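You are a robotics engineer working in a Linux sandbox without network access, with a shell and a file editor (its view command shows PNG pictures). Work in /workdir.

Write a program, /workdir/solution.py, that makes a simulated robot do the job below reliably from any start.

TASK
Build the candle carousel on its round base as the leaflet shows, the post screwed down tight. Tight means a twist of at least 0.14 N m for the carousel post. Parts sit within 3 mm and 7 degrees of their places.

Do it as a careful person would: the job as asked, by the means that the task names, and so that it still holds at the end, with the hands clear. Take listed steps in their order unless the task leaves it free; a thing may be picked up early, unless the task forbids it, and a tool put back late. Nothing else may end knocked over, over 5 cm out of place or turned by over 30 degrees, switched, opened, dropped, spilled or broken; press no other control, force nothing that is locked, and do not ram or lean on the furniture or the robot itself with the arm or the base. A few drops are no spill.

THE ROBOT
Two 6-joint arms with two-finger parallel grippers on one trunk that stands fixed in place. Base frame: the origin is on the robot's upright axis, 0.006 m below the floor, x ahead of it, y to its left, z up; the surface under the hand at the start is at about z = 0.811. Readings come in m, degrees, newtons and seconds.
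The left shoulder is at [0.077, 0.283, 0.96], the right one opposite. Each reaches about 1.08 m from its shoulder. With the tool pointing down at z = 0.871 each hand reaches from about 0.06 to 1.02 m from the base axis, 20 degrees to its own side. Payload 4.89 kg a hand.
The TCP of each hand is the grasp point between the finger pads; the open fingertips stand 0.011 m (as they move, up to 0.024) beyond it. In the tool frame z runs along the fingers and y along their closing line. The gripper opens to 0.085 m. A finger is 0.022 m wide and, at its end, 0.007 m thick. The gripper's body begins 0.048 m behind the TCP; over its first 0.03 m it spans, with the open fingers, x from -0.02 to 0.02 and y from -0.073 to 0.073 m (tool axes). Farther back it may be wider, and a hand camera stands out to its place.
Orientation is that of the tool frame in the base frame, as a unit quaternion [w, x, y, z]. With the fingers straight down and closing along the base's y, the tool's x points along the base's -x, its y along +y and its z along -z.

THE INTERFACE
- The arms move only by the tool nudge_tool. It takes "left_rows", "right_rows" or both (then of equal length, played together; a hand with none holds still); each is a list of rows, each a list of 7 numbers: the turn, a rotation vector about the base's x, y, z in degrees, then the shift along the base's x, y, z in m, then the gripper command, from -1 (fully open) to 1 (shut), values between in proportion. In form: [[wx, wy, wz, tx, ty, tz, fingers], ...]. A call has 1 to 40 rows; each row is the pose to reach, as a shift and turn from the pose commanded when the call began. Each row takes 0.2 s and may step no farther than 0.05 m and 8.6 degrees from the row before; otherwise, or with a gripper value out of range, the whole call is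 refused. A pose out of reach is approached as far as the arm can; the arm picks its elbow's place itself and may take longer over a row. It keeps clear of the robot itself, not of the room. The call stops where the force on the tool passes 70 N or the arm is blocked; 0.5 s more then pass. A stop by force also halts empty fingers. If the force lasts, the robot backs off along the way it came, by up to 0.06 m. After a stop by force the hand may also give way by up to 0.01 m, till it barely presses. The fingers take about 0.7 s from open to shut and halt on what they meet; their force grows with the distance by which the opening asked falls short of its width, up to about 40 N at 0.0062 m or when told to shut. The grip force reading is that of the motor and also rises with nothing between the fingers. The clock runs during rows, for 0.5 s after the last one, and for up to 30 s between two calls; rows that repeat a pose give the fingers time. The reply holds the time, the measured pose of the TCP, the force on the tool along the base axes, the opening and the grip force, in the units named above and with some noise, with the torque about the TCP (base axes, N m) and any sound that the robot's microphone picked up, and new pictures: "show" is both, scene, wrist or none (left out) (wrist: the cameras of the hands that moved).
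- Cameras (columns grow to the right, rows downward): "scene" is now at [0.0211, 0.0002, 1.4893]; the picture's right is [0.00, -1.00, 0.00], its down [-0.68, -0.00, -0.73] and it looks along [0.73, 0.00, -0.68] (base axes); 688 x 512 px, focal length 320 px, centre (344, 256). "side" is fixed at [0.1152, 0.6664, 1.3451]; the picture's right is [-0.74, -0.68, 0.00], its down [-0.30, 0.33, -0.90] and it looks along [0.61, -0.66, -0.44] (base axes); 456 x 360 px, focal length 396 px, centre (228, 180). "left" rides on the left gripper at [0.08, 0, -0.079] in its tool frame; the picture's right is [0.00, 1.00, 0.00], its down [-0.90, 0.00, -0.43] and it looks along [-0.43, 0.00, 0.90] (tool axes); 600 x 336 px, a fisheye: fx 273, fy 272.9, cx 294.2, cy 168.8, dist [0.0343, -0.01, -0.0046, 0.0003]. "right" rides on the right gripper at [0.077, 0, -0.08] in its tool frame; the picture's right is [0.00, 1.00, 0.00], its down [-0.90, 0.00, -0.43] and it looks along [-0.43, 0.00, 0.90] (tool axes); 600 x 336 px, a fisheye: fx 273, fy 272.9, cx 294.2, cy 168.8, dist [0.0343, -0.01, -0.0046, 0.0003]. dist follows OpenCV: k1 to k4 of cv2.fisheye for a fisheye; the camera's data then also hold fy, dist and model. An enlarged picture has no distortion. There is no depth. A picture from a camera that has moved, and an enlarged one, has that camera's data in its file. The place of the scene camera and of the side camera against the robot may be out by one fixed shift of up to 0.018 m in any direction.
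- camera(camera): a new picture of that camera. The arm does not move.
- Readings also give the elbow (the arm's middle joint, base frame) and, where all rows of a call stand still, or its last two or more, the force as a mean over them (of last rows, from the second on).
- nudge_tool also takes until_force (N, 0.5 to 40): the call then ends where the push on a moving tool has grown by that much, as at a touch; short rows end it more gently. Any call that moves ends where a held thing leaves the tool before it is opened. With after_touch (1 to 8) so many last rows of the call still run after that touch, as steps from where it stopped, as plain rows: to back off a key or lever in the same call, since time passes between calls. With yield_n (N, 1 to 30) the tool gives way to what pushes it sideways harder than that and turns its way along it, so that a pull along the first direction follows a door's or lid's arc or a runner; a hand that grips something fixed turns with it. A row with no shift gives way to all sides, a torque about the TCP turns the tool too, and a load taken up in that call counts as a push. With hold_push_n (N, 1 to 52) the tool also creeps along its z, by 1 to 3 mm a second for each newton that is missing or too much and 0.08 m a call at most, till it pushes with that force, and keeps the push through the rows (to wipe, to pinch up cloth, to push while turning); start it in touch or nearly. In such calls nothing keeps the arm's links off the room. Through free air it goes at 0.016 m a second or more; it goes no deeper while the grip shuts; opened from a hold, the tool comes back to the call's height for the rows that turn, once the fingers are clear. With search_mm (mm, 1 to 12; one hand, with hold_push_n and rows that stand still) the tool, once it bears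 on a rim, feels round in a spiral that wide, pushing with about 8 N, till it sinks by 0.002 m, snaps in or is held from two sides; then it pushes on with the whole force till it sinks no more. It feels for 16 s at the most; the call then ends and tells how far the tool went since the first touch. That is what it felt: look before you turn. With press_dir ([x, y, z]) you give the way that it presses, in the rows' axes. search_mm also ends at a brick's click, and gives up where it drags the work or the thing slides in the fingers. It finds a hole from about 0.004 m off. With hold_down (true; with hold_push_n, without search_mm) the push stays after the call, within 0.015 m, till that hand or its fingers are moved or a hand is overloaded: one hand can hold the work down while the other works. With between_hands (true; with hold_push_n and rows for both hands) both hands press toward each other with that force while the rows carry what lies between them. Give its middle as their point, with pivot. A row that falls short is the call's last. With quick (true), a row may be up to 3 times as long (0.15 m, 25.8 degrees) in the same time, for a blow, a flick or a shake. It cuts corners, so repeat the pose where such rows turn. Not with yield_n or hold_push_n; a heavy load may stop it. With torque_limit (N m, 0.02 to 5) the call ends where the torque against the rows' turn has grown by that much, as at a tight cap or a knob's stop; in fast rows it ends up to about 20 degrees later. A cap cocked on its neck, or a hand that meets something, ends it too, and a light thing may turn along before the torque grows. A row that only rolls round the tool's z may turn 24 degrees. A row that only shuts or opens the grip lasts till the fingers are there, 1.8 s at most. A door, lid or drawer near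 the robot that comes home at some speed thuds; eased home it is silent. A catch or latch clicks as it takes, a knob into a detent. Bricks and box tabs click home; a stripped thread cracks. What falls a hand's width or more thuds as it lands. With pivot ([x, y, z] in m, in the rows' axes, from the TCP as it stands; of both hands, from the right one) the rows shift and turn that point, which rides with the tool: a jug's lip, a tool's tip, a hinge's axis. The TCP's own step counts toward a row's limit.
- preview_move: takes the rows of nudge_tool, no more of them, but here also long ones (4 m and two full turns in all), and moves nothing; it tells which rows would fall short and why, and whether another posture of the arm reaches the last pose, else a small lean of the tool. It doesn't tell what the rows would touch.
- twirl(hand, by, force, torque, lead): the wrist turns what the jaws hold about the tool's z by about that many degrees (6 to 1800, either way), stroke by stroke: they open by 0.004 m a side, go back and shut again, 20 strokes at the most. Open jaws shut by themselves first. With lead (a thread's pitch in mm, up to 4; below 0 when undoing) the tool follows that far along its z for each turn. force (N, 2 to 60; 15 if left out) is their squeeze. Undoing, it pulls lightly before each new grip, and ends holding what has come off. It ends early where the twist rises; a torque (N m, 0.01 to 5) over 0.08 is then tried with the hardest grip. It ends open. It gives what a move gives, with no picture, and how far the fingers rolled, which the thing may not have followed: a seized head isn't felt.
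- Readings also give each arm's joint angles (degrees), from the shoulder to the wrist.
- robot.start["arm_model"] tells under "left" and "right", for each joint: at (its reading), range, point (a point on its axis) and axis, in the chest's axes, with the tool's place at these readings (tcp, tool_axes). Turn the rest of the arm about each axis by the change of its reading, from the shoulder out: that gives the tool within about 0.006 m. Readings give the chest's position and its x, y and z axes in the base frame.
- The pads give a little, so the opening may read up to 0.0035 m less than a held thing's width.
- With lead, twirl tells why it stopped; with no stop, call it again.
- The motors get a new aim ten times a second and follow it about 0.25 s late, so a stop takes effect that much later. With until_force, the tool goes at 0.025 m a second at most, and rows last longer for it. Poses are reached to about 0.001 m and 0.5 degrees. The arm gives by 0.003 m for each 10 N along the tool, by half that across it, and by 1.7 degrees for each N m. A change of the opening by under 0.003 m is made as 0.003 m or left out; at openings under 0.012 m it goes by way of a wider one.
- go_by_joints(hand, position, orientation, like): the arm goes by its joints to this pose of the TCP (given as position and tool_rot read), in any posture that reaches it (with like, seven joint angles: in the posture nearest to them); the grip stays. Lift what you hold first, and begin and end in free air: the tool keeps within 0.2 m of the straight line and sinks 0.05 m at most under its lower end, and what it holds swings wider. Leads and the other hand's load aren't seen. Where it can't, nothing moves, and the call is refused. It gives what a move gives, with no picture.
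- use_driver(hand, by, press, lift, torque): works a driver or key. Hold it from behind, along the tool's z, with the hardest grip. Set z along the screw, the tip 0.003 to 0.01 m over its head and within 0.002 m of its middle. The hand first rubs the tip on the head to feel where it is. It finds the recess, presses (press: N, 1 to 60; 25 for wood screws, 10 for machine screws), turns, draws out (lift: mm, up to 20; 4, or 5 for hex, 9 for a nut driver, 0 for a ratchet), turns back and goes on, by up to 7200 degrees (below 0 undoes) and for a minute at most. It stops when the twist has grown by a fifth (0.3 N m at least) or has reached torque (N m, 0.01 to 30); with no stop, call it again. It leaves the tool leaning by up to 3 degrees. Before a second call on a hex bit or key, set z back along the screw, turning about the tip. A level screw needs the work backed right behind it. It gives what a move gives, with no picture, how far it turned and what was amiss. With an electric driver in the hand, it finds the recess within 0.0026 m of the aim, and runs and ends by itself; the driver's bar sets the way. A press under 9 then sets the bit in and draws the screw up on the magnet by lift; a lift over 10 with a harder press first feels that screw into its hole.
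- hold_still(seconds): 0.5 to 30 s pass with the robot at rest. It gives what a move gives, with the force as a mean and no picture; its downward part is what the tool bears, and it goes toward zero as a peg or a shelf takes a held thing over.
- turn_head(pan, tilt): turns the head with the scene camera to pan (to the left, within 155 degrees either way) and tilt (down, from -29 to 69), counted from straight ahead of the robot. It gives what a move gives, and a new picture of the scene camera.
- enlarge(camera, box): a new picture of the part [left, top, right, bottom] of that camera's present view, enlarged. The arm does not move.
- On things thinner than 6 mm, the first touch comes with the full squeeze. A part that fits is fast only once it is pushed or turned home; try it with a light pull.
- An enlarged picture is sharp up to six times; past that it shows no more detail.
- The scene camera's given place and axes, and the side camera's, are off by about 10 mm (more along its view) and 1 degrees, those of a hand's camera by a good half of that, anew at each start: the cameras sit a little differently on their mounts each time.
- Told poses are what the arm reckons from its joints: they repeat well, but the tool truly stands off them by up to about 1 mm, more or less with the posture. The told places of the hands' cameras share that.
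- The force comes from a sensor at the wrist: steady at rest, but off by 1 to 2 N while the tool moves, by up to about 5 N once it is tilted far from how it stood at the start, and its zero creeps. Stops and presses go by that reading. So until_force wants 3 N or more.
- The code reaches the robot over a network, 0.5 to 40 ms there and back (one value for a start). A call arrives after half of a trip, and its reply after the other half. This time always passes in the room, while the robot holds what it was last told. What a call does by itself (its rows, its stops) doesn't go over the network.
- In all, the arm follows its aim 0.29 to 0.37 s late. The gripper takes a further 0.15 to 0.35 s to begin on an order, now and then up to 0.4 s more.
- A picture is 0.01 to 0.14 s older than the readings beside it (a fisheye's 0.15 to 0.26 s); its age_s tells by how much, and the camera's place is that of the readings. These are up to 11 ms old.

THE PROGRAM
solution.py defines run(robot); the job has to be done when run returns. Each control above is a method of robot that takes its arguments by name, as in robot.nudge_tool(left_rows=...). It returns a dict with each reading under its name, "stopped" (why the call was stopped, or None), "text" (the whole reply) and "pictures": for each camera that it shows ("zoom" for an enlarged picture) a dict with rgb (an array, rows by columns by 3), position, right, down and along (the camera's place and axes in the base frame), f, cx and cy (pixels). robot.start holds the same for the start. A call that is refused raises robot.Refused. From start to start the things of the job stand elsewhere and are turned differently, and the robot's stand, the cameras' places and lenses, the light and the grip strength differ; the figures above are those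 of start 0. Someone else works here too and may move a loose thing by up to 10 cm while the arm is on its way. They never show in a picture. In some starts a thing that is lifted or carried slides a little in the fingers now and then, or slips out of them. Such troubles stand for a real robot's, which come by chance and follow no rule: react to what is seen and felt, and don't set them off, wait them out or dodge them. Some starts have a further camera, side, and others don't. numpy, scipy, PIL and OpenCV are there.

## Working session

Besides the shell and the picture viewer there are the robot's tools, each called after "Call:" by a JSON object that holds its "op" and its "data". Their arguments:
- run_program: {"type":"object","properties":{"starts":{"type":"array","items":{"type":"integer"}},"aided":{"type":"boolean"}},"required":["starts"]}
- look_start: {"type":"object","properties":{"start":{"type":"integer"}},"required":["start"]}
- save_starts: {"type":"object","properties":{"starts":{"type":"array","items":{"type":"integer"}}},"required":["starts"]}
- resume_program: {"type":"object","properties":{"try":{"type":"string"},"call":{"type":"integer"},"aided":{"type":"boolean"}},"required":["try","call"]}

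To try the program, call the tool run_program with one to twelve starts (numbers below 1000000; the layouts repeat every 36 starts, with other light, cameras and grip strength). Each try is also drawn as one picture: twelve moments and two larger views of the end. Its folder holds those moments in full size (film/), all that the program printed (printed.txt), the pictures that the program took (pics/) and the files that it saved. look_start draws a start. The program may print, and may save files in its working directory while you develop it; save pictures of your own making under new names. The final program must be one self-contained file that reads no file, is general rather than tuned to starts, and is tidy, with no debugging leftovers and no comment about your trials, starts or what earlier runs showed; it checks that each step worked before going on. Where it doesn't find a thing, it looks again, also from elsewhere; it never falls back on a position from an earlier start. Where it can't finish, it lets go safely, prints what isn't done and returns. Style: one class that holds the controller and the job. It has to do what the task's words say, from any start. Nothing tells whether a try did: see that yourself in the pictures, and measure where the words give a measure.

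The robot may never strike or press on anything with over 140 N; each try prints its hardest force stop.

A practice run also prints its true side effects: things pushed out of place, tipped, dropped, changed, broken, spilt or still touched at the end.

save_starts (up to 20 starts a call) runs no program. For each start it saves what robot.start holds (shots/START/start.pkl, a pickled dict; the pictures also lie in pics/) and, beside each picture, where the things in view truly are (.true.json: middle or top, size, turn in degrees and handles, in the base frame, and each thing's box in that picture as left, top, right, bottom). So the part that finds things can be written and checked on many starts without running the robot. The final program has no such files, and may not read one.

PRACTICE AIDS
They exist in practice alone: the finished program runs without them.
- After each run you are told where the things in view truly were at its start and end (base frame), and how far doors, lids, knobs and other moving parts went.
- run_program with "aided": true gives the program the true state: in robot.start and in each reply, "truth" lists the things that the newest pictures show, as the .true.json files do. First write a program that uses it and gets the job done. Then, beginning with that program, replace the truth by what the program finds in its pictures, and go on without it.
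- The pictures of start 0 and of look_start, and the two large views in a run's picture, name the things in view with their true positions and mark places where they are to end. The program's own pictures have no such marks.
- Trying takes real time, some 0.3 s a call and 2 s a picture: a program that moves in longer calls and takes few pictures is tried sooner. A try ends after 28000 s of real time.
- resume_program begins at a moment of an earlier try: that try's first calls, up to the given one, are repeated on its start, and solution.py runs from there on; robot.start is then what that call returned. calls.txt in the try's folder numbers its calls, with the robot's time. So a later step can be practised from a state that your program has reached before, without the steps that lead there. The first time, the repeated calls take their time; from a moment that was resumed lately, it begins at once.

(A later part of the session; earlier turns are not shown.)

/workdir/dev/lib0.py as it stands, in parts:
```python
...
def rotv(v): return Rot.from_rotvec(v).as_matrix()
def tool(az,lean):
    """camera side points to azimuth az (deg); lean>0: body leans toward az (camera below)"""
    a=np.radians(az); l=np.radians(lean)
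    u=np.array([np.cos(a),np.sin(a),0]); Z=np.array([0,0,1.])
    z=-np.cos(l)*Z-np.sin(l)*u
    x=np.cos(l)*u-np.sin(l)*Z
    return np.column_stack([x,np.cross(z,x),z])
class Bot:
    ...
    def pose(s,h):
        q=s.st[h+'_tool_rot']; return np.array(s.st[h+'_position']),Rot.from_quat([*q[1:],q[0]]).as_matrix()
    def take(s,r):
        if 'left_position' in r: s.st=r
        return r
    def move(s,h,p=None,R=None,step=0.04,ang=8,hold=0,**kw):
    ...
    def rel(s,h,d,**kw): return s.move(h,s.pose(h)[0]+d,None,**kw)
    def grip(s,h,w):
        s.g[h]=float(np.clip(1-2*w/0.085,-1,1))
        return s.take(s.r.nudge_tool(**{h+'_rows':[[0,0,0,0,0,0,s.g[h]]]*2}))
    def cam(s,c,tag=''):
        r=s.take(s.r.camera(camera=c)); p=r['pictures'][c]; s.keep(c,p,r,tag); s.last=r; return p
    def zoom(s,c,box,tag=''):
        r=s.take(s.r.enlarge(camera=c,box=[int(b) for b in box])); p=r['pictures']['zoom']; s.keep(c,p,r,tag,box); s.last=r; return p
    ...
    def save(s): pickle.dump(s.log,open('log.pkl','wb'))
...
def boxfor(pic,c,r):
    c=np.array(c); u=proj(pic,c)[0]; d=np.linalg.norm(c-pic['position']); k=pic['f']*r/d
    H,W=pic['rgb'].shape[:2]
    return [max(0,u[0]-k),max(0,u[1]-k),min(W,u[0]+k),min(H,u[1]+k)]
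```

View /workdir/dev/a.png

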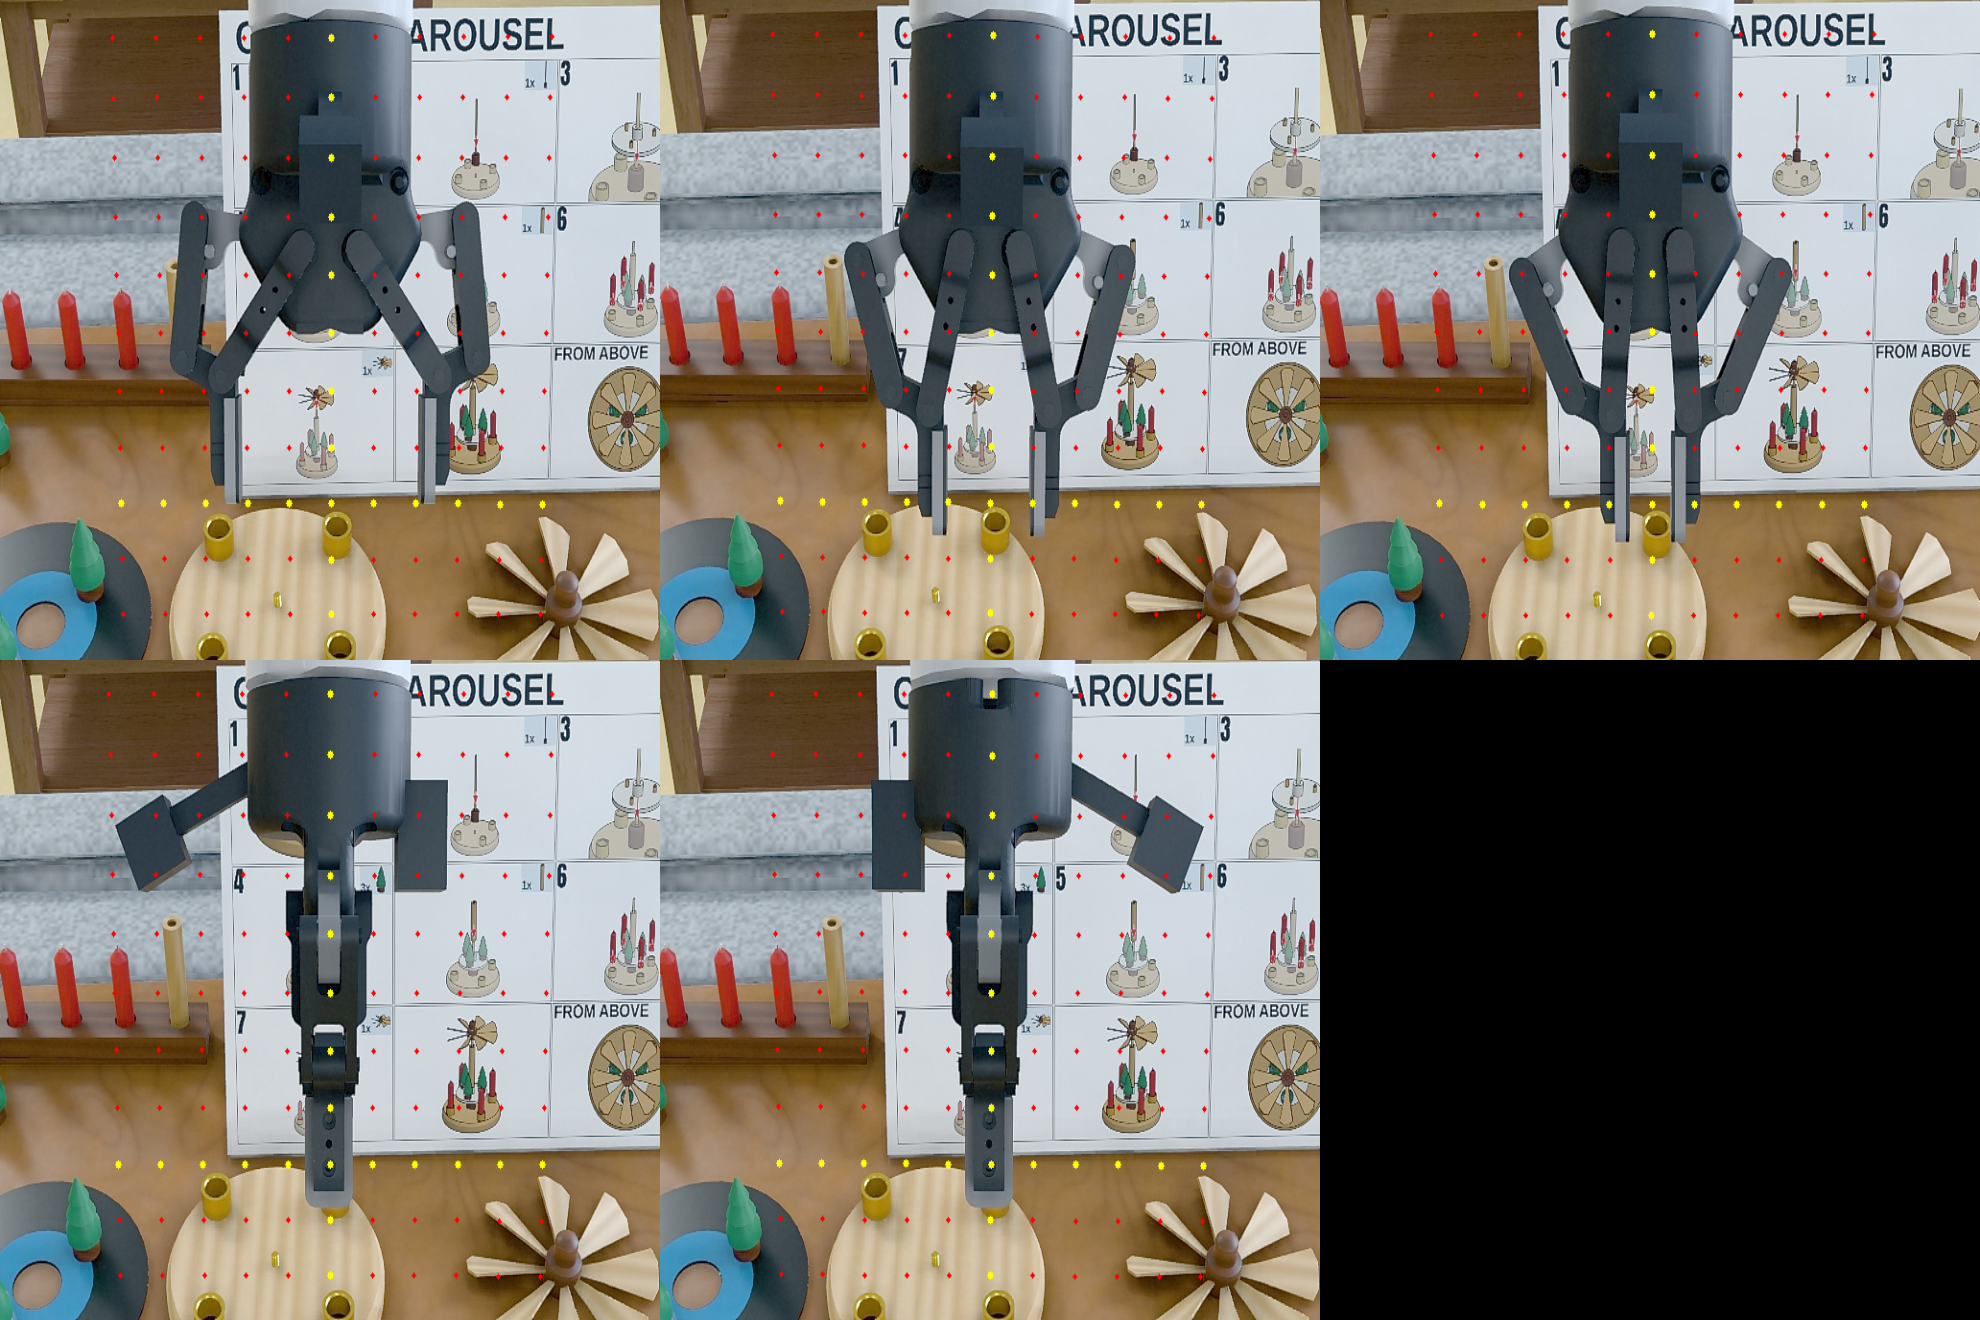

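```bash
cd /workdir; cat > dev/e2.py <<'E'
def run(robot):
    import time
    b=Bot(robot)
    def err(h,p,R,tag):
        a,A=b.pose(h); print(tag,b.st['clock'],np.round((a-p)*1000,1),np.round(np.degrees(Rot.from_matrix(A@R.T).as_rotvec()),2),b.st[h+'_wrist_force'],b.st[h+'_torque'])
    for h,tg in (('left',[0.6,0.15,1.0]),('right',[0.55,-0.3,0.98])):
        m=robot.start['arm_model'][h]
        p=np.array(robot.start[h+'_position']); R=np.array(m['tool_axes']).T
        def go(d,w,n,hold=0,**kw):
            nonlocal p,R
            d=np.array(d,float);w=np.array(w,float)
            rows=[[*(w*(i+1)/n),*(d*(i+1)/n),-1] for i in range(n)]; rows+=[rows[-1]]*hold
            b.take(robot.nudge_tool(**{h+'_rows':rows},**kw)); p=p+d; R=rotv(np.radians(w))@R
            err(h,p,R,f'go {d} {w} {n} {hold} {kw}')
        def still(k):
            for i in range(k):
                b.take(robot.hold_still(seconds=0.5)); err(h,p,R,'   still')
        go(tg-p,[0,0,0],7); still(5)
        for i in range(4): go([0,0,0],[0,0,0],1)
        go([0,0,0],[0,-30,0],5); still(4)
        for i in range(4): go([0,0,0],[0,0,0],1)
        for d in ([0.001,0,0],[0.0005,0,0],[0,0.0005,0],[0,-0.002,0],[0,0,-0.005]):
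            go(d,[0,0,0],1); still(1)
        go([0,0,-0.03],[0,0,0],10,until_force=5); still(2)
        go([0,0,0.05],[0,0,0],5,hold=3); still(2)
        go([-0.1,0.0,0.05],[0,0,0],3,hold=6); still(2)
        go([0.0,0.0,0.0],[0,0,60],8,hold=2); still(2)
        print(b.st['text'])
        print(robot.preview_move(**{h+'_rows':[[0,0,0,0.7,0,0,-1]]}))
E
cat dev/lib0.py dev/e2.py > solution.py
```

```text
(no output)
```

Call:
{"op": "run_program", "data": {"starts": [0], "aided": true}}

```text
start 0: the program ran to its end; ended at 96 s after 84 calls; force stops 0; side effects: none; picture: runs/005_start0/film.png
truly, at the start (base frame, m): carousel base middle [0.599, 0.04, 0.831], turned -179.0 degrees; carousel platform middle [0.614, -0.373, 0.822], turned 175.0 degrees; toy fir tree middle [0.568, 0.252, 0.843], turned 154.0 degrees; toy fir tree middle [0.631, 0.194, 0.843], turned -139.0 degrees; toy fir tree middle [0.753, 0.296, 0.841], turned -76.0 degrees; carousel sleeve middle [0.827, 0.136, 0.866], turned -90.0 degrees; carousel fan wheel middle [0.607, -0.186, 0.831], turned -93.0 degrees; short red candle middle [0.827, 0.336, 0.855], turned -90.0 degrees; short red candle middle [0.827, 0.286, 0.855], turned -90.0 degrees; short red candle middle [0.827, 0.236, 0.855], turned -90.0 degrees; short red candle middle [0.827, 0.186, 0.855], turned -90.0 degrees; carousel post middle [0.768, 0.422, 0.903], turned -72.0 degrees; slow waltzes record middle [0.593, 0.429, 0.812], turned 3.0 degrees; candle carousel leaflet middle [0.813, -0.122, 0.943], turned -89.0 degrees; harbor songs record middle [0.603, 0.229, 0.812], turned 33.0 degrees; tonearm middle [0.697, 0.625, 0.922], turned to 0.0 degrees (shut 0.0, open 39.0)
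truly, at the end (base frame, m): carousel base middle [0.599, 0.04, 0.831], turned -179.0 degrees; carousel platform middle [0.614, -0.373, 0.822], turned 175.0 degrees; toy fir tree middle [0.568, 0.252, 0.843], turned 154.0 degrees; toy fir tree middle [0.631, 0.194, 0.843], turned -139.0 degrees; toy fir tree middle [0.753, 0.296, 0.841], turned -76.0 degrees; carousel sleeve middle [0.827, 0.136, 0.866], turned -90.0 degrees; carousel fan wheel middle [0.607, -0.186, 0.831], turned -93.0 degrees; short red candle middle [0.827, 0.336, 0.855], turned -90.0 degrees; short red candle middle [0.827, 0.286, 0.855], turned -90.0 degrees; short red candle middle [0.827, 0.236, 0.855], turned -90.0 degrees; short red candle middle [0.827, 0.186, 0.855], turned -90.0 degrees; carousel post middle [0.768, 0.422, 0.903], turned -72.0 degrees; harbor songs record middle [0.603, 0.229, 0.812], turned 33.0 degrees; handset middle [0.73, -0.472, 0.876], turned -88.0 degrees; slow waltzes record middle [0.593, 0.429, 0.812], turned 3.0 degrees; candle block middle [0.827, 0.236, 0.823], turned -90.0 degrees
truly, parts that move: tonearm turns from 0 (shut) to 39 (open) degrees: 0 at the start, 0 to 0 on the way, 0 at the end; desk phone zero key slides from 0 (shut) to 2 (open) mm: -0 at the start, -0 to -0 on the way, -0 at the end
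hort by 0.152 m and 0.0 degrees; no clear posture reaches the last pose from here)', 'truth': [{'name': 'carousel base', 'centre': [0.599, 0.04, 0.831], 'size': [0.17, 0.17, 0.041], 'yaw': -179.0, 'tilt': 0, 'foot_top_z': [0.811, 0.852]}, {'name': 'carousel platform', 'centre': [0.614, -0.373, 0.822], 'size': [0.092, 0.092, 0.022], 'yaw': 175.0, 'tilt': 0, 'foot_top_z': [0.811, 0.833]}, {'name': 'toy fir tree', 'centre': [0.568, 0.252, 0.843], 'size': [0.027, 0.027, 0.06], 'yaw': 154.0, 'tilt': 0, 'foot_top_z': [0.813, 0.873]}, {'name': 'toy fir tree', 'centre': [0.631, 0.194, 0.843], 'size': [0.027, 0.027, 0.06], 'yaw': -139.0, 'tilt': 0, 'foot_top_z': [0.813, 0.873]}, {'name': 'toy fir tree', 'centre': [0.753, 0.296, 0.841], 'size': [0.027, 0.027, 0.06], 'yaw': -76.0, 'tilt': 0, 'foot_top_z': [0.811, 0.871]}, {'name': 'carousel sleeve', 'centre': [0.827, 0.136, 0.866], 'size': [0.017, 0.016, 0.098], 'yaw': -90.0, 'tilt': 0, 'foot_top_z': [0.817, 0.915]}, {'name': 'carousel fan wheel', 'centre': [0.607, -0.186, 0.831], 'size': [0.15, 0.15, 0.04], 'yaw': -93.0, 'tilt': 0, 'foot_top_z': [0.811, 0.851]}, {'name': 'short red candle', 'centre': [0.827, 0.336, 0.855], 'size': [0.016, 0.016, 0.076], 'yaw': -90.0, 'tilt': 0, 'foot_top_z': [0.817, 0.893]}, {'name': 'short red candle', 'centre': [0.827, 0.286, 0.855], 'size': [0.016, 0.016, 0.076], 'yaw': -90.0, 'tilt': 0, 'foot_top_z': [0.817, 0.893]}, {'name': 'short red candle', 'centre': [0.827, 0.236, 0.855], 'size': [0.016, 0.016, 0.076], 'yaw': -90.0, 'tilt': 0, 'foot_top_z': [0.817, 0.893]}, {'name': 'short red candle', 'centre': [0.827, 0.186, 0.855], 'size': [0.016, 0.016, 0.076], 'yaw': -90.0, 'tilt': 0, 'foot_top_z': [0.817, 0.893]}, {'name': 'carousel post', 'centre': [0.768, 0.422, 0.903], 'size': [0.028, 0.028, 0.185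], 'yaw': -72.0, 'tilt': 0, 'foot_top_z': [0.811, 0.996]}, {'name': 'harbor songs record', 'centre': [0.603, 0.229, 0.812], 'size': [0.175, 0.171, 0.002], 'yaw': 33.0, 'tilt': 0, 'foot_top_z': [0.811, 0.813]}, {'name': 'handset', 'centre': [0.73, -0.472, 0.876], 'size': [0.046, 0.179, 0.038], 'yaw': -88.0, 'tilt': 16, 'foot_top_z': [0.833, 0.92], 'handles': [[0.728, -0.472, 0.885]]}, {'name': 'slow waltzes record', 'centre': [0.593, 0.429, 0.812], 'size': [0.175, 0.171, 0.002], 'yaw': 3.0, 'tilt': 0, 'foot_top_z': [0.811, 0.813]}, {'name': 'candle block', 'centre': [0.827, 0.236, 0.823], 'size': [0.25, 0.04, 0.024], 'yaw': -90.0, 'tilt': 0, 'foot_top_z': [0.811, 0.835]}], 'pictures': {}}
```

```bash
cd /workdir; cat $(ls -d runs/*|tail -1)/printed.txt | cut -c1-400
```

```text
go [-0.0818 -0.2123 -0.0608] [0. 0. 0.] 7 0 {} 2.1 [ 0.   0.1 -0.2] [ 0.13  0.03 -0.02] [0.5, 0.3, -0.3] [-0.04, 0.08, 0.0]
   still 3.1 [0.  0.2 0. ] [ 0.02  0.03 -0.02] [0.3, 0.4, 0.0] [-0.05, 0.05, 0.0]
   still 4.1 [0.  0.2 0. ] [ 0.02  0.03 -0.02] [0.4, 0.2, -0.1] [-0.03, 0.07, 0.0]
   still 5.1 [0.  0.2 0. ] [ 0.02  0.03 -0.02] [0.2, 0.5, -0.1] [-0.08, 0.03, 0.0]
   still 6.1 [0.  0.2 0. ] [ 0.02  0.03 -0.02] [0.4, 0.4, -0.1] [-0.05, 0.07, 0.0]
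   still 7.1 [0.  0.2 0. ] [ 0.02  0.03 -0.02] [0.2, 0.3, 0.0] [-0.04, 0.04, 0.0]
go [0. 0. 0.] [0. 0. 0.] 1 0 {} 8.0 [0.  0.2 0. ] [ 0.02  0.03 -0.02] [0.4, 0.3, 0.1] [-0.04, 0.05, 0.0]
go [0. 0. 0.] [0. 0. 0.] 1 0 {} 8.9 [0.  0.2 0. ] [ 0.02  0.03 -0.02] [0.3, 0.2, 0.0] [-0.02, 0.06, 0.0]
go [0. 0. 0.] [0. 0. 0.] 1 0 {} 9.8 [0.  0.2 0. ] [ 0.02  0.03 -0.02] [0.2, 0.6, -0.1] [-0.08, 0.03, 0.0]
go [0. 0. 0.] [0. 0. 0.] 1 0 {} 10.7 [0.  0.2 0. ] [ 0.02  0.03 -0.02] [0.4, 0.3, 0.1] [-0.04, 0.06, 0.0]
go [0. 0. 0.] [  0. -30.   0.] 5 0 {} 12.4 [0.  0.3 0.3] [ 0.02 -0.1  -0.01] [0.0, 1.1, 0.6] [-0.17, 0.04, -0.03]
   still 13.4 [0.1 0.2 0.2] [0.13 0.01 0.02] [-0.2, 1.3, 0.7] [-0.2, 0.03, -0.05]
   still 14.4 [0.1 0.2 0.3] [0.13 0.01 0.02] [-0.1, 1.2, 0.5] [-0.18, 0.04, -0.04]
   still 15.4 [0.1 0.2 0.2] [0.13 0.01 0.02] [-0.4, 1.1, 0.7] [-0.17, 0.01, -0.03]
   still 16.4 [0.1 0.2 0.2] [0.13 0.01 0.02] [-0.2, 1.1, 0.6] [-0.17, 0.03, -0.03]
go [0. 0. 0.] [0. 0. 0.] 1 0 {} 17.4 [0.1 0.2 0.3] [0.13 0.01 0.02] [0.2, 0.8, 0.7] [-0.13, 0.08, -0.01]
go [0. 0. 0.] [0. 0. 0.] 1 0 {} 18.2 [0.1 0.2 0.2] [0.13 0.01 0.02] [-0.1, 1.3, 0.6] [-0.19, 0.04, -0.04]
go [0. 0. 0.] [0. 0. 0.] 1 0 {} 19.1 [0.1 0.2 0.2] [0.13 0.01 0.02] [0.0, 1.2, 0.6] [-0.19, 0.06, -0.04]
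go [0. 0. 0.] [0. 0. 0.] 1 0 {} 20.1 [0.1 0.2 0.2] [0.13 0.01 0.02] [0.0, 1.3, 0.8] [-0.21, 0.07, -0.04]
go [0.001 0.    0.   ] [0. 0. 0.] 1 0 {} 20.9 [0.  0.2 0.4] [0.13 0.01 0.02] [-0.5, 1.3, 0.4] [-0.2, -0.03, -0.05]
   still 22.0 [0.  0.2 0.3] [0.13 0.01 0.02] [-0.5, 1.2, 0.4] [-0.2, -0.02, -0.05]
go [0.0005 0.     0.    ] [0. 0. 0.] 1 0 {} 22.9 [-0.5  0.2  0.3] [0.13 0.01 0.02] [-0.4, 1.1, 0.8] [-0.18, 0.0, -0.04]
   still 23.9 [-0.5  0.2  0.3] [0.13 0.01 0.02] [-0.5, 1.3, 0.5] [-0.2, -0.02, -0.04]
go [0.     0.0005 0.    ] [0. 0. 0.] 1 0 {} 24.8 [-0.5 -0.3  0.3] [0.13 0.01 0.02] [-0.4, 1.3, 0.5] [-0.2, -0.01, -0.05]
   still 25.8 [-0.5 -0.3  0.3] [0.13 0.01 0.02] [-0.5, 1.2, 0.7] [-0.18, 0.0, -0.04]
go [ 0.    -0.002  0.   ] [0. 0. 0.] 1 0 {} 26.7 [-0.4  0.1  0.5] [ 0.13 -0.1   0.02] [-0.5, 0.8, 0.5] [-0.15, -0.01, -0.01]
   still 27.7 [-0.5  0.   0.4] [0.13 0.01 0.02] [-0.4, 1.1, 0.5] [-0.18, 0.0, -0.03]
go [ 0.     0.    -0.005] [0. 0. 0.] 1 0 {} 28.6 [-0.5  0.   0.4] [0.13 0.01 0.02] [0.1, 0.9, 0.8] [-0.15, 0.08, -0.01]
   still 29.6 [-0.5  0.   0.4] [0.13 0.01 0.02] [-0.1, 0.8, 0.8] [-0.15, 0.04, 0.0]
go [ 0.    0.   -0.03] [0. 0. 0.] 10 0 {'until_force': 5} 32.3 [-0.6 -0.1  0.4] [0.13 0.01 0.02] [-0.2, 1.1, 1.0] [-0.17, 0.04, -0.03]
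   still 33.3 [-0.6 -0.1  0.5] [0.13 0.01 0.02] [-0.2, 1.2, 0.9] [-0.17, 0.04, -0.02]
   still 34.3 [-0.6 -0.1  0.4] [0.13 0.01 0.02] [-0.1, 1.3, 0.9] [-0.19, 0.06, -0.03]
go [0.   0.   0.05] [0. 0. 0.] 5 3 {} 36.6 [-0.4  0.  -0.2] [ 0.13 -0.1   0.02] [-0.5, 0.8, 0.0] [-0.14, -0.06, -0.01]
   still 37.6 [-0.4  0.  -0.3] [0.13 0.01 0.02] [-0.4, 1.2, 0.0] [-0.19, -0.05, -0.06]
   still 38.6 [-0.4  0.  -0.3] [ 0.13 -0.1   0.02] [-0.6, 0.8, 0.0] [-0.13, -0.07, -0.02]
go [-0.1   0.    0.05] [0. 0. 0.] 3 6 {} 41.1 [-0.5  0.  -0.5] [0.13 0.01 0.02] [-0.1, 1.1, 0.4] [-0.17, 0.01, -0.04]
   still 42.1 [-0.5  0.  -0.5] [ 0.13 -0.1   0.02] [0.0, 0.8, 0.6] [-0.13, 0.04, -0.01]
   still 43.1 [-0.5  0.  -0.5] [ 0.13 -0.1   0.02] [0.1, 0.9, 0.6] [-0.15, 0.05, -0.02]
go [0. 0. 0.] [ 0.  0. 60.] 8 2 {} 45.8 [-0.3  0.2 -0.1] [ 0.06 -0.29 -0.04] [1.0, 1.0, 1.5] [-0.24, 0.19, 0.04]
   still 46.8 [-0.3  0.2  0. ] [ 0.06 -0.29 -0.04] [1.6, 1.2, 1.3] [-0.24, 0.26, 0.07]
   still 47.8 [-0.3  0.1  0. ] [ 0.06 -0.29 -0.04] [1.3, 1.3, 1.5] [-0.27, 0.23, 0.03]
clock: 47.8
left_position: [0.5012, 0.1486, 1.065]
left_tool_rot: [0.226, -0.483, 0.836, 0.128]
left_wrist_force: [1.3, 1.3, 1.5]
left_mean force: [1.36, 1.09, 1.45]
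left_torque: [-0.27, 0.23, 0.03]
left_gripper_width: 0.0852
left_gripper_force: 0.2
left_joint angles: [30.2, 5.5, 0.0, 100.6, 106.2, 120.1, 90.1]
left_elbow: [0.092, 0.393, 1.3831]
right_position: [0.6082, -0.1444, 1.0893]
right_tool_rot: [0.0, 0.001, 1.0, 0.0]
right_wrist_force: [-0.1, 0.5, 1.3]
right_mean force: [0.02, 0.52, 1.11]
right_torque: [-0.07, -0.01, 0.0]
right_gripper_width: 0.0852
right_gripper_force: 0.1
right_joint angles: [14.1, 14.8, 0.0, 81.0, 95.8, 90.0, 14.1]
right_elbow: [0.1639, -0.387, 1.3708]
chest position: [-0.0001, 0.0001, 0.9599]
chest axes: [[1.0, 0.0, 0.0], [0.0, 1.0, 0.0], [0.0, 0.0, 1.0]]
head pan, tilt: [0.2, 43.0]
{'stopped': None, 'text': 'left hand would fall short: row 1 (row 1: joint 3 at its end (1 is at the shoulder); short by 0.296 m and 0.0 degrees; no clear posture reaches the last pose from here)', 'left hand would fall short': 'row 1 (row 1: joint 3 at its end (1 is at the shoulder); short by 0.296 m and 0.0 degrees; no clear posture reaches the last pose from here)', 'truth': [{'name': 'carousel
go [-0.0582 -0.1557 -0.1093] [0. 0. 0.] 7 0 {} 49.9 [-0.6  0.5  0.1] [ 0.11 -0.01 -0.06] [-0.3, 0.4, 0.2] [-0.05, -0.02, -0.01]
   still 50.9 [-0.6  0.6  0.1] [-0.01 -0.01 -0.06] [-0.4, 0.9, 0.4] [-0.12, -0.05, -0.01]
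   still 51.9 [-0.6  0.6  0.1] [-0.01 -0.01 -0.06] [-0.5, 0.5, 0.4] [-0.07, -0.06, 0.01]
   still 52.9 [-0.6  0.6  0.1] [-0.01 -0.01 -0.06] [-0.4, 0.4, 0.2] [-0.06, -0.06, 0.0]
   still 53.9 [-0.6  0.6  0.1] [-0.01 -0.01 -0.06] [-0.4, 0.6, 0.5] [-0.08, -0.04, -0.02]
   still 54.9 [-0.6  0.6  0.1] [-0.01 -0.01 -0.06] [-0.5, 0.6, 0.5] [-0.08, -0.05, 0.0]
go [0. 0. 0.] [0. 0. 0.] 1 0 {} 55.8 [-0.6  0.6  0.1] [-0.01 -0.01 -0.06] [-0.3, 0.4, 0.0] [-0.05, -0.03, 0.0]
go [0. 0. 0.] [0. 0. 0.] 1 0 {} 56.7 [-0.6  0.6  0.1] [-0.01 -0.01 -0.06] [-0.4, 0.6, 0.3] [-0.08, -0.04, -0.01]
go [0. 0. 0.] [0. 0. 0.] 1 0 {} 57.6 [-0.6  0.6  0.1] [-0.01 -0.01 -0.06] [-0.4, 0.6, 0.0] [-0.08, -0.05, -0.01]
go [0. 0. 0.] [0. 0. 0.] 1 0 {} 58.5 [-0.6  0.6  0.1] [-0.01 -0.01 -0.06] [-0.5, 0.6, 0.1] [-0.07, -0.05, 0.0]
go [0. 0. 0.] [  0. -30.   0.] 5 0 {} 60.3 [-0.1  0.3 -0.3] [-0.    0.09 -0.06] [-0.6, 0.2, -0.8] [-0.04, -0.15, -0.01]
   still 61.3 [ 0.2  0.1 -0.1] [ 0.11 -0.02 -0.03] [-0.1, 0.5, -0.8] [-0.08, -0.1, -0.04]
   still 62.3 [ 0.2  0.1 -0.1] [ 0.11 -0.02 -0.03] [-0.4, 0.3, -0.8] [-0.06, -0.13, -0.01]
   still 63.3 [ 0.2  0.1 -0.1] [ 0.11 -0.02 -0.03] [-0.2, 0.2, -0.7] [-0.06, -0.09, -0.02]
   still 64.3 [ 0.2  0.1 -0.1] [ 0.11 -0.02 -0.03] [-0.5, 0.4, -0.5] [-0.07, -0.14, -0.03]
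go [0. 0. 0.] [0. 0. 0.] 1 0 {} 65.2 [ 0.2  0.1 -0.1] [ 0.11 -0.02 -0.03] [-0.4, 0.0, -0.8] [-0.02, -0.14, 0.01]
go [0. 0. 0.] [0. 0. 0.] 1 0 {} 66.1 [ 0.2  0.1 -0.1] [ 0.11 -0.02 -0.03] [-0.4, 0.2, -0.6] [-0.05, -0.12, -0.01]
go [0. 0. 0.] [0. 0. 0.] 1 0 {} 67.0 [ 0.2  0.1 -0.1] [ 0.11 -0.02 -0.03] [-0.2, 0.2, -0.7] [-0.04, -0.1, -0.01]
go [0. 0. 0.] [0. 0. 0.] 1 0 {} 67.9 [ 0.2  0.1 -0.1] [ 0.11 -0.02 -0.03] [-0.3, 0.2, -0.9] [-0.05, -0.13, -0.01]
go [0.001 0.    0.   ] [0. 0. 0.] 1 0 {} 68.8 [ 0.2  0.4 -0.3] [ 0.11 -0.02 -0.03] [-0.7, -0.1, -0.3] [-0.01, -0.14, 0.02]
   still 69.8 [ 0.2  0.4 -0.3] [ 0.11 -0.02 -0.03] [-0.5, -0.2, -0.6] [0.01, -0.14, 0.02]
go [0.0005 0.     0.    ] [0. 0. 0.] 1 0 {} 70.7 [-0.3  0.4 -0.3] [ 0.11 -0.02 -0.03] [-0.7, -0.2, -0.3] [0.0, -0.14, 0.01]
   still 71.7 [-0.3  0.4 -0.3] [ 0.11 -0.02 -0.03] [-0.6, -0.1, -0.3] [-0.02, -0.13, 0.01]
go [0.     0.0005 0.    ] [0. 0. 0.] 1 0 {} 72.6 [-0.3 -0.1 -0.3] [ 0.11 -0.02 -0.03] [-0.5, -0.1, -0.3] [-0.01, -0.12, 0.02]
   still 73.6 [-0.3 -0.1 -0.3] [ 0.11 -0.02 -0.03] [-0.5, -0.1, -0.4] [0.0, -0.12, 0.01]
go [ 0.    -0.002  0.   ] [0. 0. 0.] 1 0 {} 74.5 [-0.6  0.  -0.2] [ 0.11 -0.02 -0.03] [-0.4, 0.0, -0.6] [-0.03, -0.13, -0.01]
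   still 75.5 [-0.6  0.  -0.2] [ 0.11 -0.02 -0.03] [-0.5, 0.1, -0.6] [-0.04, -0.14, -0.01]
go [ 0.     0.    -0.005] [0. 0. 0.] 1 0 {} 76.4 [-0.5 -0.1  0.2] [ 0.11 -0.02 -0.03] [-0.5, -0.1, 0.0] [-0.01, -0.09, 0.0]
   still 77.4 [-0.5 -0.1  0.1] [ 0.11 -0.02 -0.03] [-0.3, -0.2, 0.0] [0.0, -0.06, 0.01]
go [ 0.    0.   -0.03] [0. 0. 0.] 10 0 {'until_force': 5} 80.1 [-0.3 -0.1  0. ] [ 0.11 -0.02 -0.03] [-1.1, 0.3, -0.5] [-0.05, -0.21, -0.01]
   still 81.1 [-0.3 -0.1  0. ] [ 0.11 -0.02 -0.03] [-0.7, 0.3, -0.5] [-0.06, -0.15, -0.02]
   still 82.1 [-0.3 -0.1  0. ] [ 0.11 -0.02 -0.03] [-0.8, 0.0, -0.4] [-0.03, -0.16, 0.0]
go [0.   0.   0.05] [0. 0. 0.] 5 3 {} 84.4 [-0.4  0.1 -0.1] [ 0.11 -0.02 -0.03] [-0.7, 0.3, -0.5] [-0.07, -0.15, -0.03]
   still 85.4 [-0.4  0.1 -0.1] [ 0.11 -0.02 -0.03] [-0.8, 0.1, -0.8] [-0.04, -0.19, -0.02]
   still 86.4 [-0.4  0.1 -0.1] [ 0.11 -0.02 -0.03] [-0.8, 0.1, -0.8] [-0.04, -0.18, -0.02]
go [-0.1   0.    0.05] [0. 0. 0.] 3 6 {} 88.9 [-0.2 -0.1 -0.1] [ 0.11 -0.02 -0.03] [-0.4, 0.3, -0.4] [-0.04, -0.1, -0.03]
   still 89.9 [-0.1 -0.1 -0.1] [ 0.11 -0.02 -0.03] [-0.5, 0.3, -0.3] [-0.04, -0.11, -0.03]
   still 90.9 [-0.1 -0.1 -0.1] [ 0.11 -0.02 -0.03] [-0.4, 0.5, -0.2] [-0.07, -0.08, -0.03]
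go [0. 0. 0.] [ 0.  0. 60.] 8 2 {} 93.7 [-0.3  0.1  0.1] [-0.12 -0.32 -0.16] [-1.0, 1.2, -1.4] [-0.1, -0.2, -0.16]
   still 94.7 [-0.3  0.1  0.1] [-0.12 -0.32 -0.16] [-0.6, 1.4, -1.4] [-0.12, -0.14, -0.15]
   still 95.7 [-0.3  0.1  0.1] [-0.12 -0.32 -0.16] [-1.0, 1.7, -1.3] [-0.16, -0.2, -0.18]
clock: 95.7
left_position: [0.5012, 0.1487, 1.065]
left_tool_rot: [0.226, -0.483, 0.837, 0.128]
left_wrist_force: [1.5, 1.2, 2.0]
left_mean force: [1.44, 1.22, 1.85]
left_torque: [-0.28, 0.27, 0.05]
left_gripper_width: 0.0852
left_gripper_force: 0.1
left_joint angles: [30.2, 5.5, 0.0, 100.6, 106.2, 120.1, 90.1]
left_elbow: [0.092, 0.3939, 1.383]
right_position: [0.4512, -0.3014, 1.0451]
right_tool_rot: [0.226, -0.482, 0.837, 0.127]
right_wrist_force: [-1.0, 1.7, -1.3]
right_mean force: [-0.8, 1.36, -1.21]
right_torque: [-0.16, -0.2, -0.18]
right_gripper_width: 0.0852
right_gripper_force: 0.0
right_joint angles: [-21.4, -24.6, 0.0, 129.5, 110.2, 60.4, -79.8]
right_elbow: [-0.102, -0.349, 1.346]
chest position: [-0.0001, 0.0001, 0.9599]
chest axes: [[1.0, 0.0, 0.0], [0.0, 1.0, 0.0], [0.0, 0.0, 1.0]]
head pan, tilt: [0.2, 43.0]
{'stopped': None, 'text': 'right hand would fall short: row 1 (row 1: joint 3 at its end (1 is at the shoulder); short by 0.152 m and 0.0 degrees; no clear posture reaches the last pose from here)', 'right hand would fall short': 'row 1 (row 1: joint 3 at its end (1 is at the shoulder); short by 0.152 m and 0.0 degrees; no clear posture reaches the last pose from here)', 'truth': [{'name': 'carous
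```

```bash
cd /workdir; cat > dev/e3.py <<'E'
def run(robot):
    b=Bot(robot)
    T=robot.start['truth']
    def get(n): return [np.array(t['centre']) for t in T if n in t['name']]
    def look(h,c,az,lean,dist,r,tag,up=True):
        R=tool(az,lean); cam=c-dist*R@np.array([-0.43,0,0.903]); p=cam-R@np.array([0.08,0,-0.079])
        if up:
            p0,_=b.pose(h); 
            if p0[2]<1.06: b.move(h,[*p0[:2],1.06])
            b.move(h,[*p[:2],max(1.06,p[2])],R)
        b.move(h,p,R,hold=4)
        pic=b.cam(h,tag+'_wide'); b.zoom(h,boxfor(pic,c,r),tag)
        return pic
    b.move('right',[0.5,-0.4,1.15])
    base=get('carousel base')[0]
    for h,views in (('left',[(180,0),(120,0),(240,0),(180,30),(100,25),(200,-20)]),('right',[(180,0),(120,0),(240,0),(180,30),(260,25),(160,-20)])):
        for k,(az,lean) in enumerate(views):
            pic=look(h,base,az,lean,0.26,0.1,'base',k==0)
            if lean==30:
                b.zoom(h,boxfor(pic,base+[0,0,0.01],0.025),'stud')
                b.zoom(h,boxfor(pic,base+[-0.047,0.047,0.012],0.03),'cup')
                b.zoom(h,[120,190,230,300],'fingL'); b.zoom(h,[370,190,480,300],'fingR')
                b.grip(h,0.02); b.zoom(h,[240,190,350,300],'fingC'); b.grip(h,0.085)
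        if h=='left':
            t=get('tree')[0]
            look(h,t,180,0,0.2,0.04,'tree'); look(h,t,180,30,0.2,0.04,'tree',False); look(h,t,180,52,0.2,0.04,'tree',False); look(h,t,140,35,0.2,0.04,'tree',False)
            t=get('red candle')[1]
            look(h,t,180,10,0.22,0.05,'candle'); look(h,t,180,35,0.22,0.05,'candle',False); look(h,t,140,25,0.22,0.05,'candle',False)
            t=get('sleeve')[0]
            look(h,t,140,25,0.22,0.06,'sleeve');look(h,t,170,10,0.22,0.06,'sleeve',False); look(h,t,170,40,0.22,0.06,'sleeve',False)
            t=get('post')[0]
            for az,l in ((180,45),(215,40),(160,25)):
                pic=look(h,t,az,l,0.28,0.11,'post',az==180); b.zoom(h,boxfor(pic,t+[0,0,-0.075],0.032),'postfoot'); b.zoom(h,boxfor(pic,t+[0,0,0.08],0.025),'posttop')
            b.move(h,[0.5,0.45,1.15],tool(180,0))
        else:
            t=get('fan')[0]
            for az,l in ((180,0),(180,30),(180,52),(230,30)):
                pic=look(h,t,az,l,0.24,0.09,'fan',l==0); b.zoom(h,boxfor(pic,t,0.03),'fanhub')
            t=get('platform')[0]
            for az,l in ((180,0),(180,30),(180,48),(140,25)):
                look(h,t,az,l,0.2,0.056,'platform',l==0)
            b.rel(h,[0,0,0.1]); b.move(h,[0.5,-0.45,1.15],tool(180,0))
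    b.cam('scene','scene')
    b.save()
E
cat dev/lib0.py dev/e3.py > solution.py
```

```text
(no output)
```

Call:
{"op": "run_program", "data": {"starts": [0], "aided": true}}

```text
start 0: the program ran to its end; ended at 133 s after 142 calls; force stops 0; side effects: none; picture: runs/006_start0/film.png
truly, at the start (base frame, m): carousel base middle [0.599, 0.04, 0.831], turned -179.0 degrees; carousel platform middle [0.614, -0.373, 0.822], turned 175.0 degrees; toy fir tree middle [0.568, 0.252, 0.843], turned 154.0 degrees; toy fir tree middle [0.631, 0.194, 0.843], turned -139.0 degrees; toy fir tree middle [0.753, 0.296, 0.841], turned -76.0 degrees; carousel sleeve middle [0.827, 0.136, 0.866], turned -90.0 degrees; carousel fan wheel middle [0.607, -0.186, 0.831], turned -93.0 degrees; short red candle middle [0.827, 0.336, 0.855], turned -90.0 degrees; short red candle middle [0.827, 0.286, 0.855], turned -90.0 degrees; short red candle middle [0.827, 0.236, 0.855], turned -90.0 degrees; short red candle middle [0.827, 0.186, 0.855], turned -90.0 degrees; carousel post middle [0.768, 0.422, 0.903], turned -72.0 degrees; slow waltzes record middle [0.593, 0.429, 0.812], turned 3.0 degrees; candle carousel leaflet middle [0.813, -0.122, 0.943], turned -89.0 degrees; harbor songs record middle [0.603, 0.229, 0.812], turned 33.0 degrees; tonearm middle [0.697, 0.625, 0.922], turned to 0.0 degrees (shut 0.0, open 39.0)
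truly, at the end (base frame, m): carousel base middle [0.599, 0.04, 0.831], turned -179.0 degrees; carousel platform middle [0.614, -0.373, 0.822], turned 175.0 degrees; toy fir tree middle [0.568, 0.252, 0.843], turned 154.0 degrees; toy fir tree middle [0.631, 0.194, 0.843], turned -139.0 degrees; toy fir tree middle [0.753, 0.296, 0.841], turned -76.0 degrees; carousel sleeve middle [0.827, 0.136, 0.866], turned -90.0 degrees; carousel fan wheel middle [0.607, -0.186, 0.831], turned -93.0 degrees; short red candle middle [0.827, 0.336, 0.855], turned -90.0 degrees; short red candle middle [0.827, 0.286, 0.855], turned -90.0 degrees; short red candle middle [0.827, 0.236, 0.855], turned -90.0 degrees; short red candle middle [0.827, 0.186, 0.855], turned -90.0 degrees; carousel post middle [0.768, 0.422, 0.903], turned -72.0 degrees; tonearm needle middle [0.553, 0.62, 0.915], slid to 0.0001 (shut 0.0, open 0.012); tonearm middle [0.697, 0.625, 0.922], turned to 0.0 degrees (shut 0.0, open 39.0); slow waltzes record middle [0.593, 0.429, 0.812], turned 3.0 degrees; record player volume knob middle [0.481, 0.634, 0.847], turned to 0.0 degrees (shut 0.0, open 200.0)
truly, parts that move: tonearm turns from 0 (shut) to 39 (open) degrees: 0 at the start, 0 to 0 on the way, 0 at the end; desk phone zero key slides from 0 (shut) to 2 (open) mm: -0 at the start, -0 to -0 on the way, -0 at the end; sideboard top right drawer slides from 0 (shut) to 290 (open) mm: 0 at the start, 0 to 0 on the way, 0 at the end; sideboard top left drawer slides from 0 (shut) to 290 (open) mm: 0 at the start, 0 to 0 on the way, 0 at the end; tonearm needle slides from 0 (shut) to 12 (open) mm: 0.1 at the start, 0.1 to 0.1 on the way, 0.1 at the end; record player volume knob turns from 0 (shut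) to 200 (open) degrees: 0 at the start, 0 to 0 on the way, 0 at the end; desk phone nine key slides from 0 (shut) to 2 (open) mm: -0 at the start, -0 to -0 on the way, -0 at the end
```

```bash
cd /workdir; cat > dev/v2.py <<'E'
import sys; sys.path.insert(0,'/workdir/dev')
from lib0 import *
L=pickle.load(open('runs/006_start0/log.pkl','rb'))
ims=[]
for i,e in enumerate(L):
    if e['box'] is None: continue
    im=cv2.resize(e['pic']['rgb'],(200,200),interpolation=cv2.INTER_AREA); cv2.putText(im,f"{i} {e['tag']}",(2,12),0,0.45,(255,255,0),1); ims.append(im)
while len(ims)%9: ims.append(ims[0]*0)
cv2.imwrite('dev/a.png',np.vstack([np.hstack(ims[i:i+9]) for i in range(0,len(ims),9)])[:,:,::-1])
E
python3 dev/v2.py
```

```text
(no output)
```

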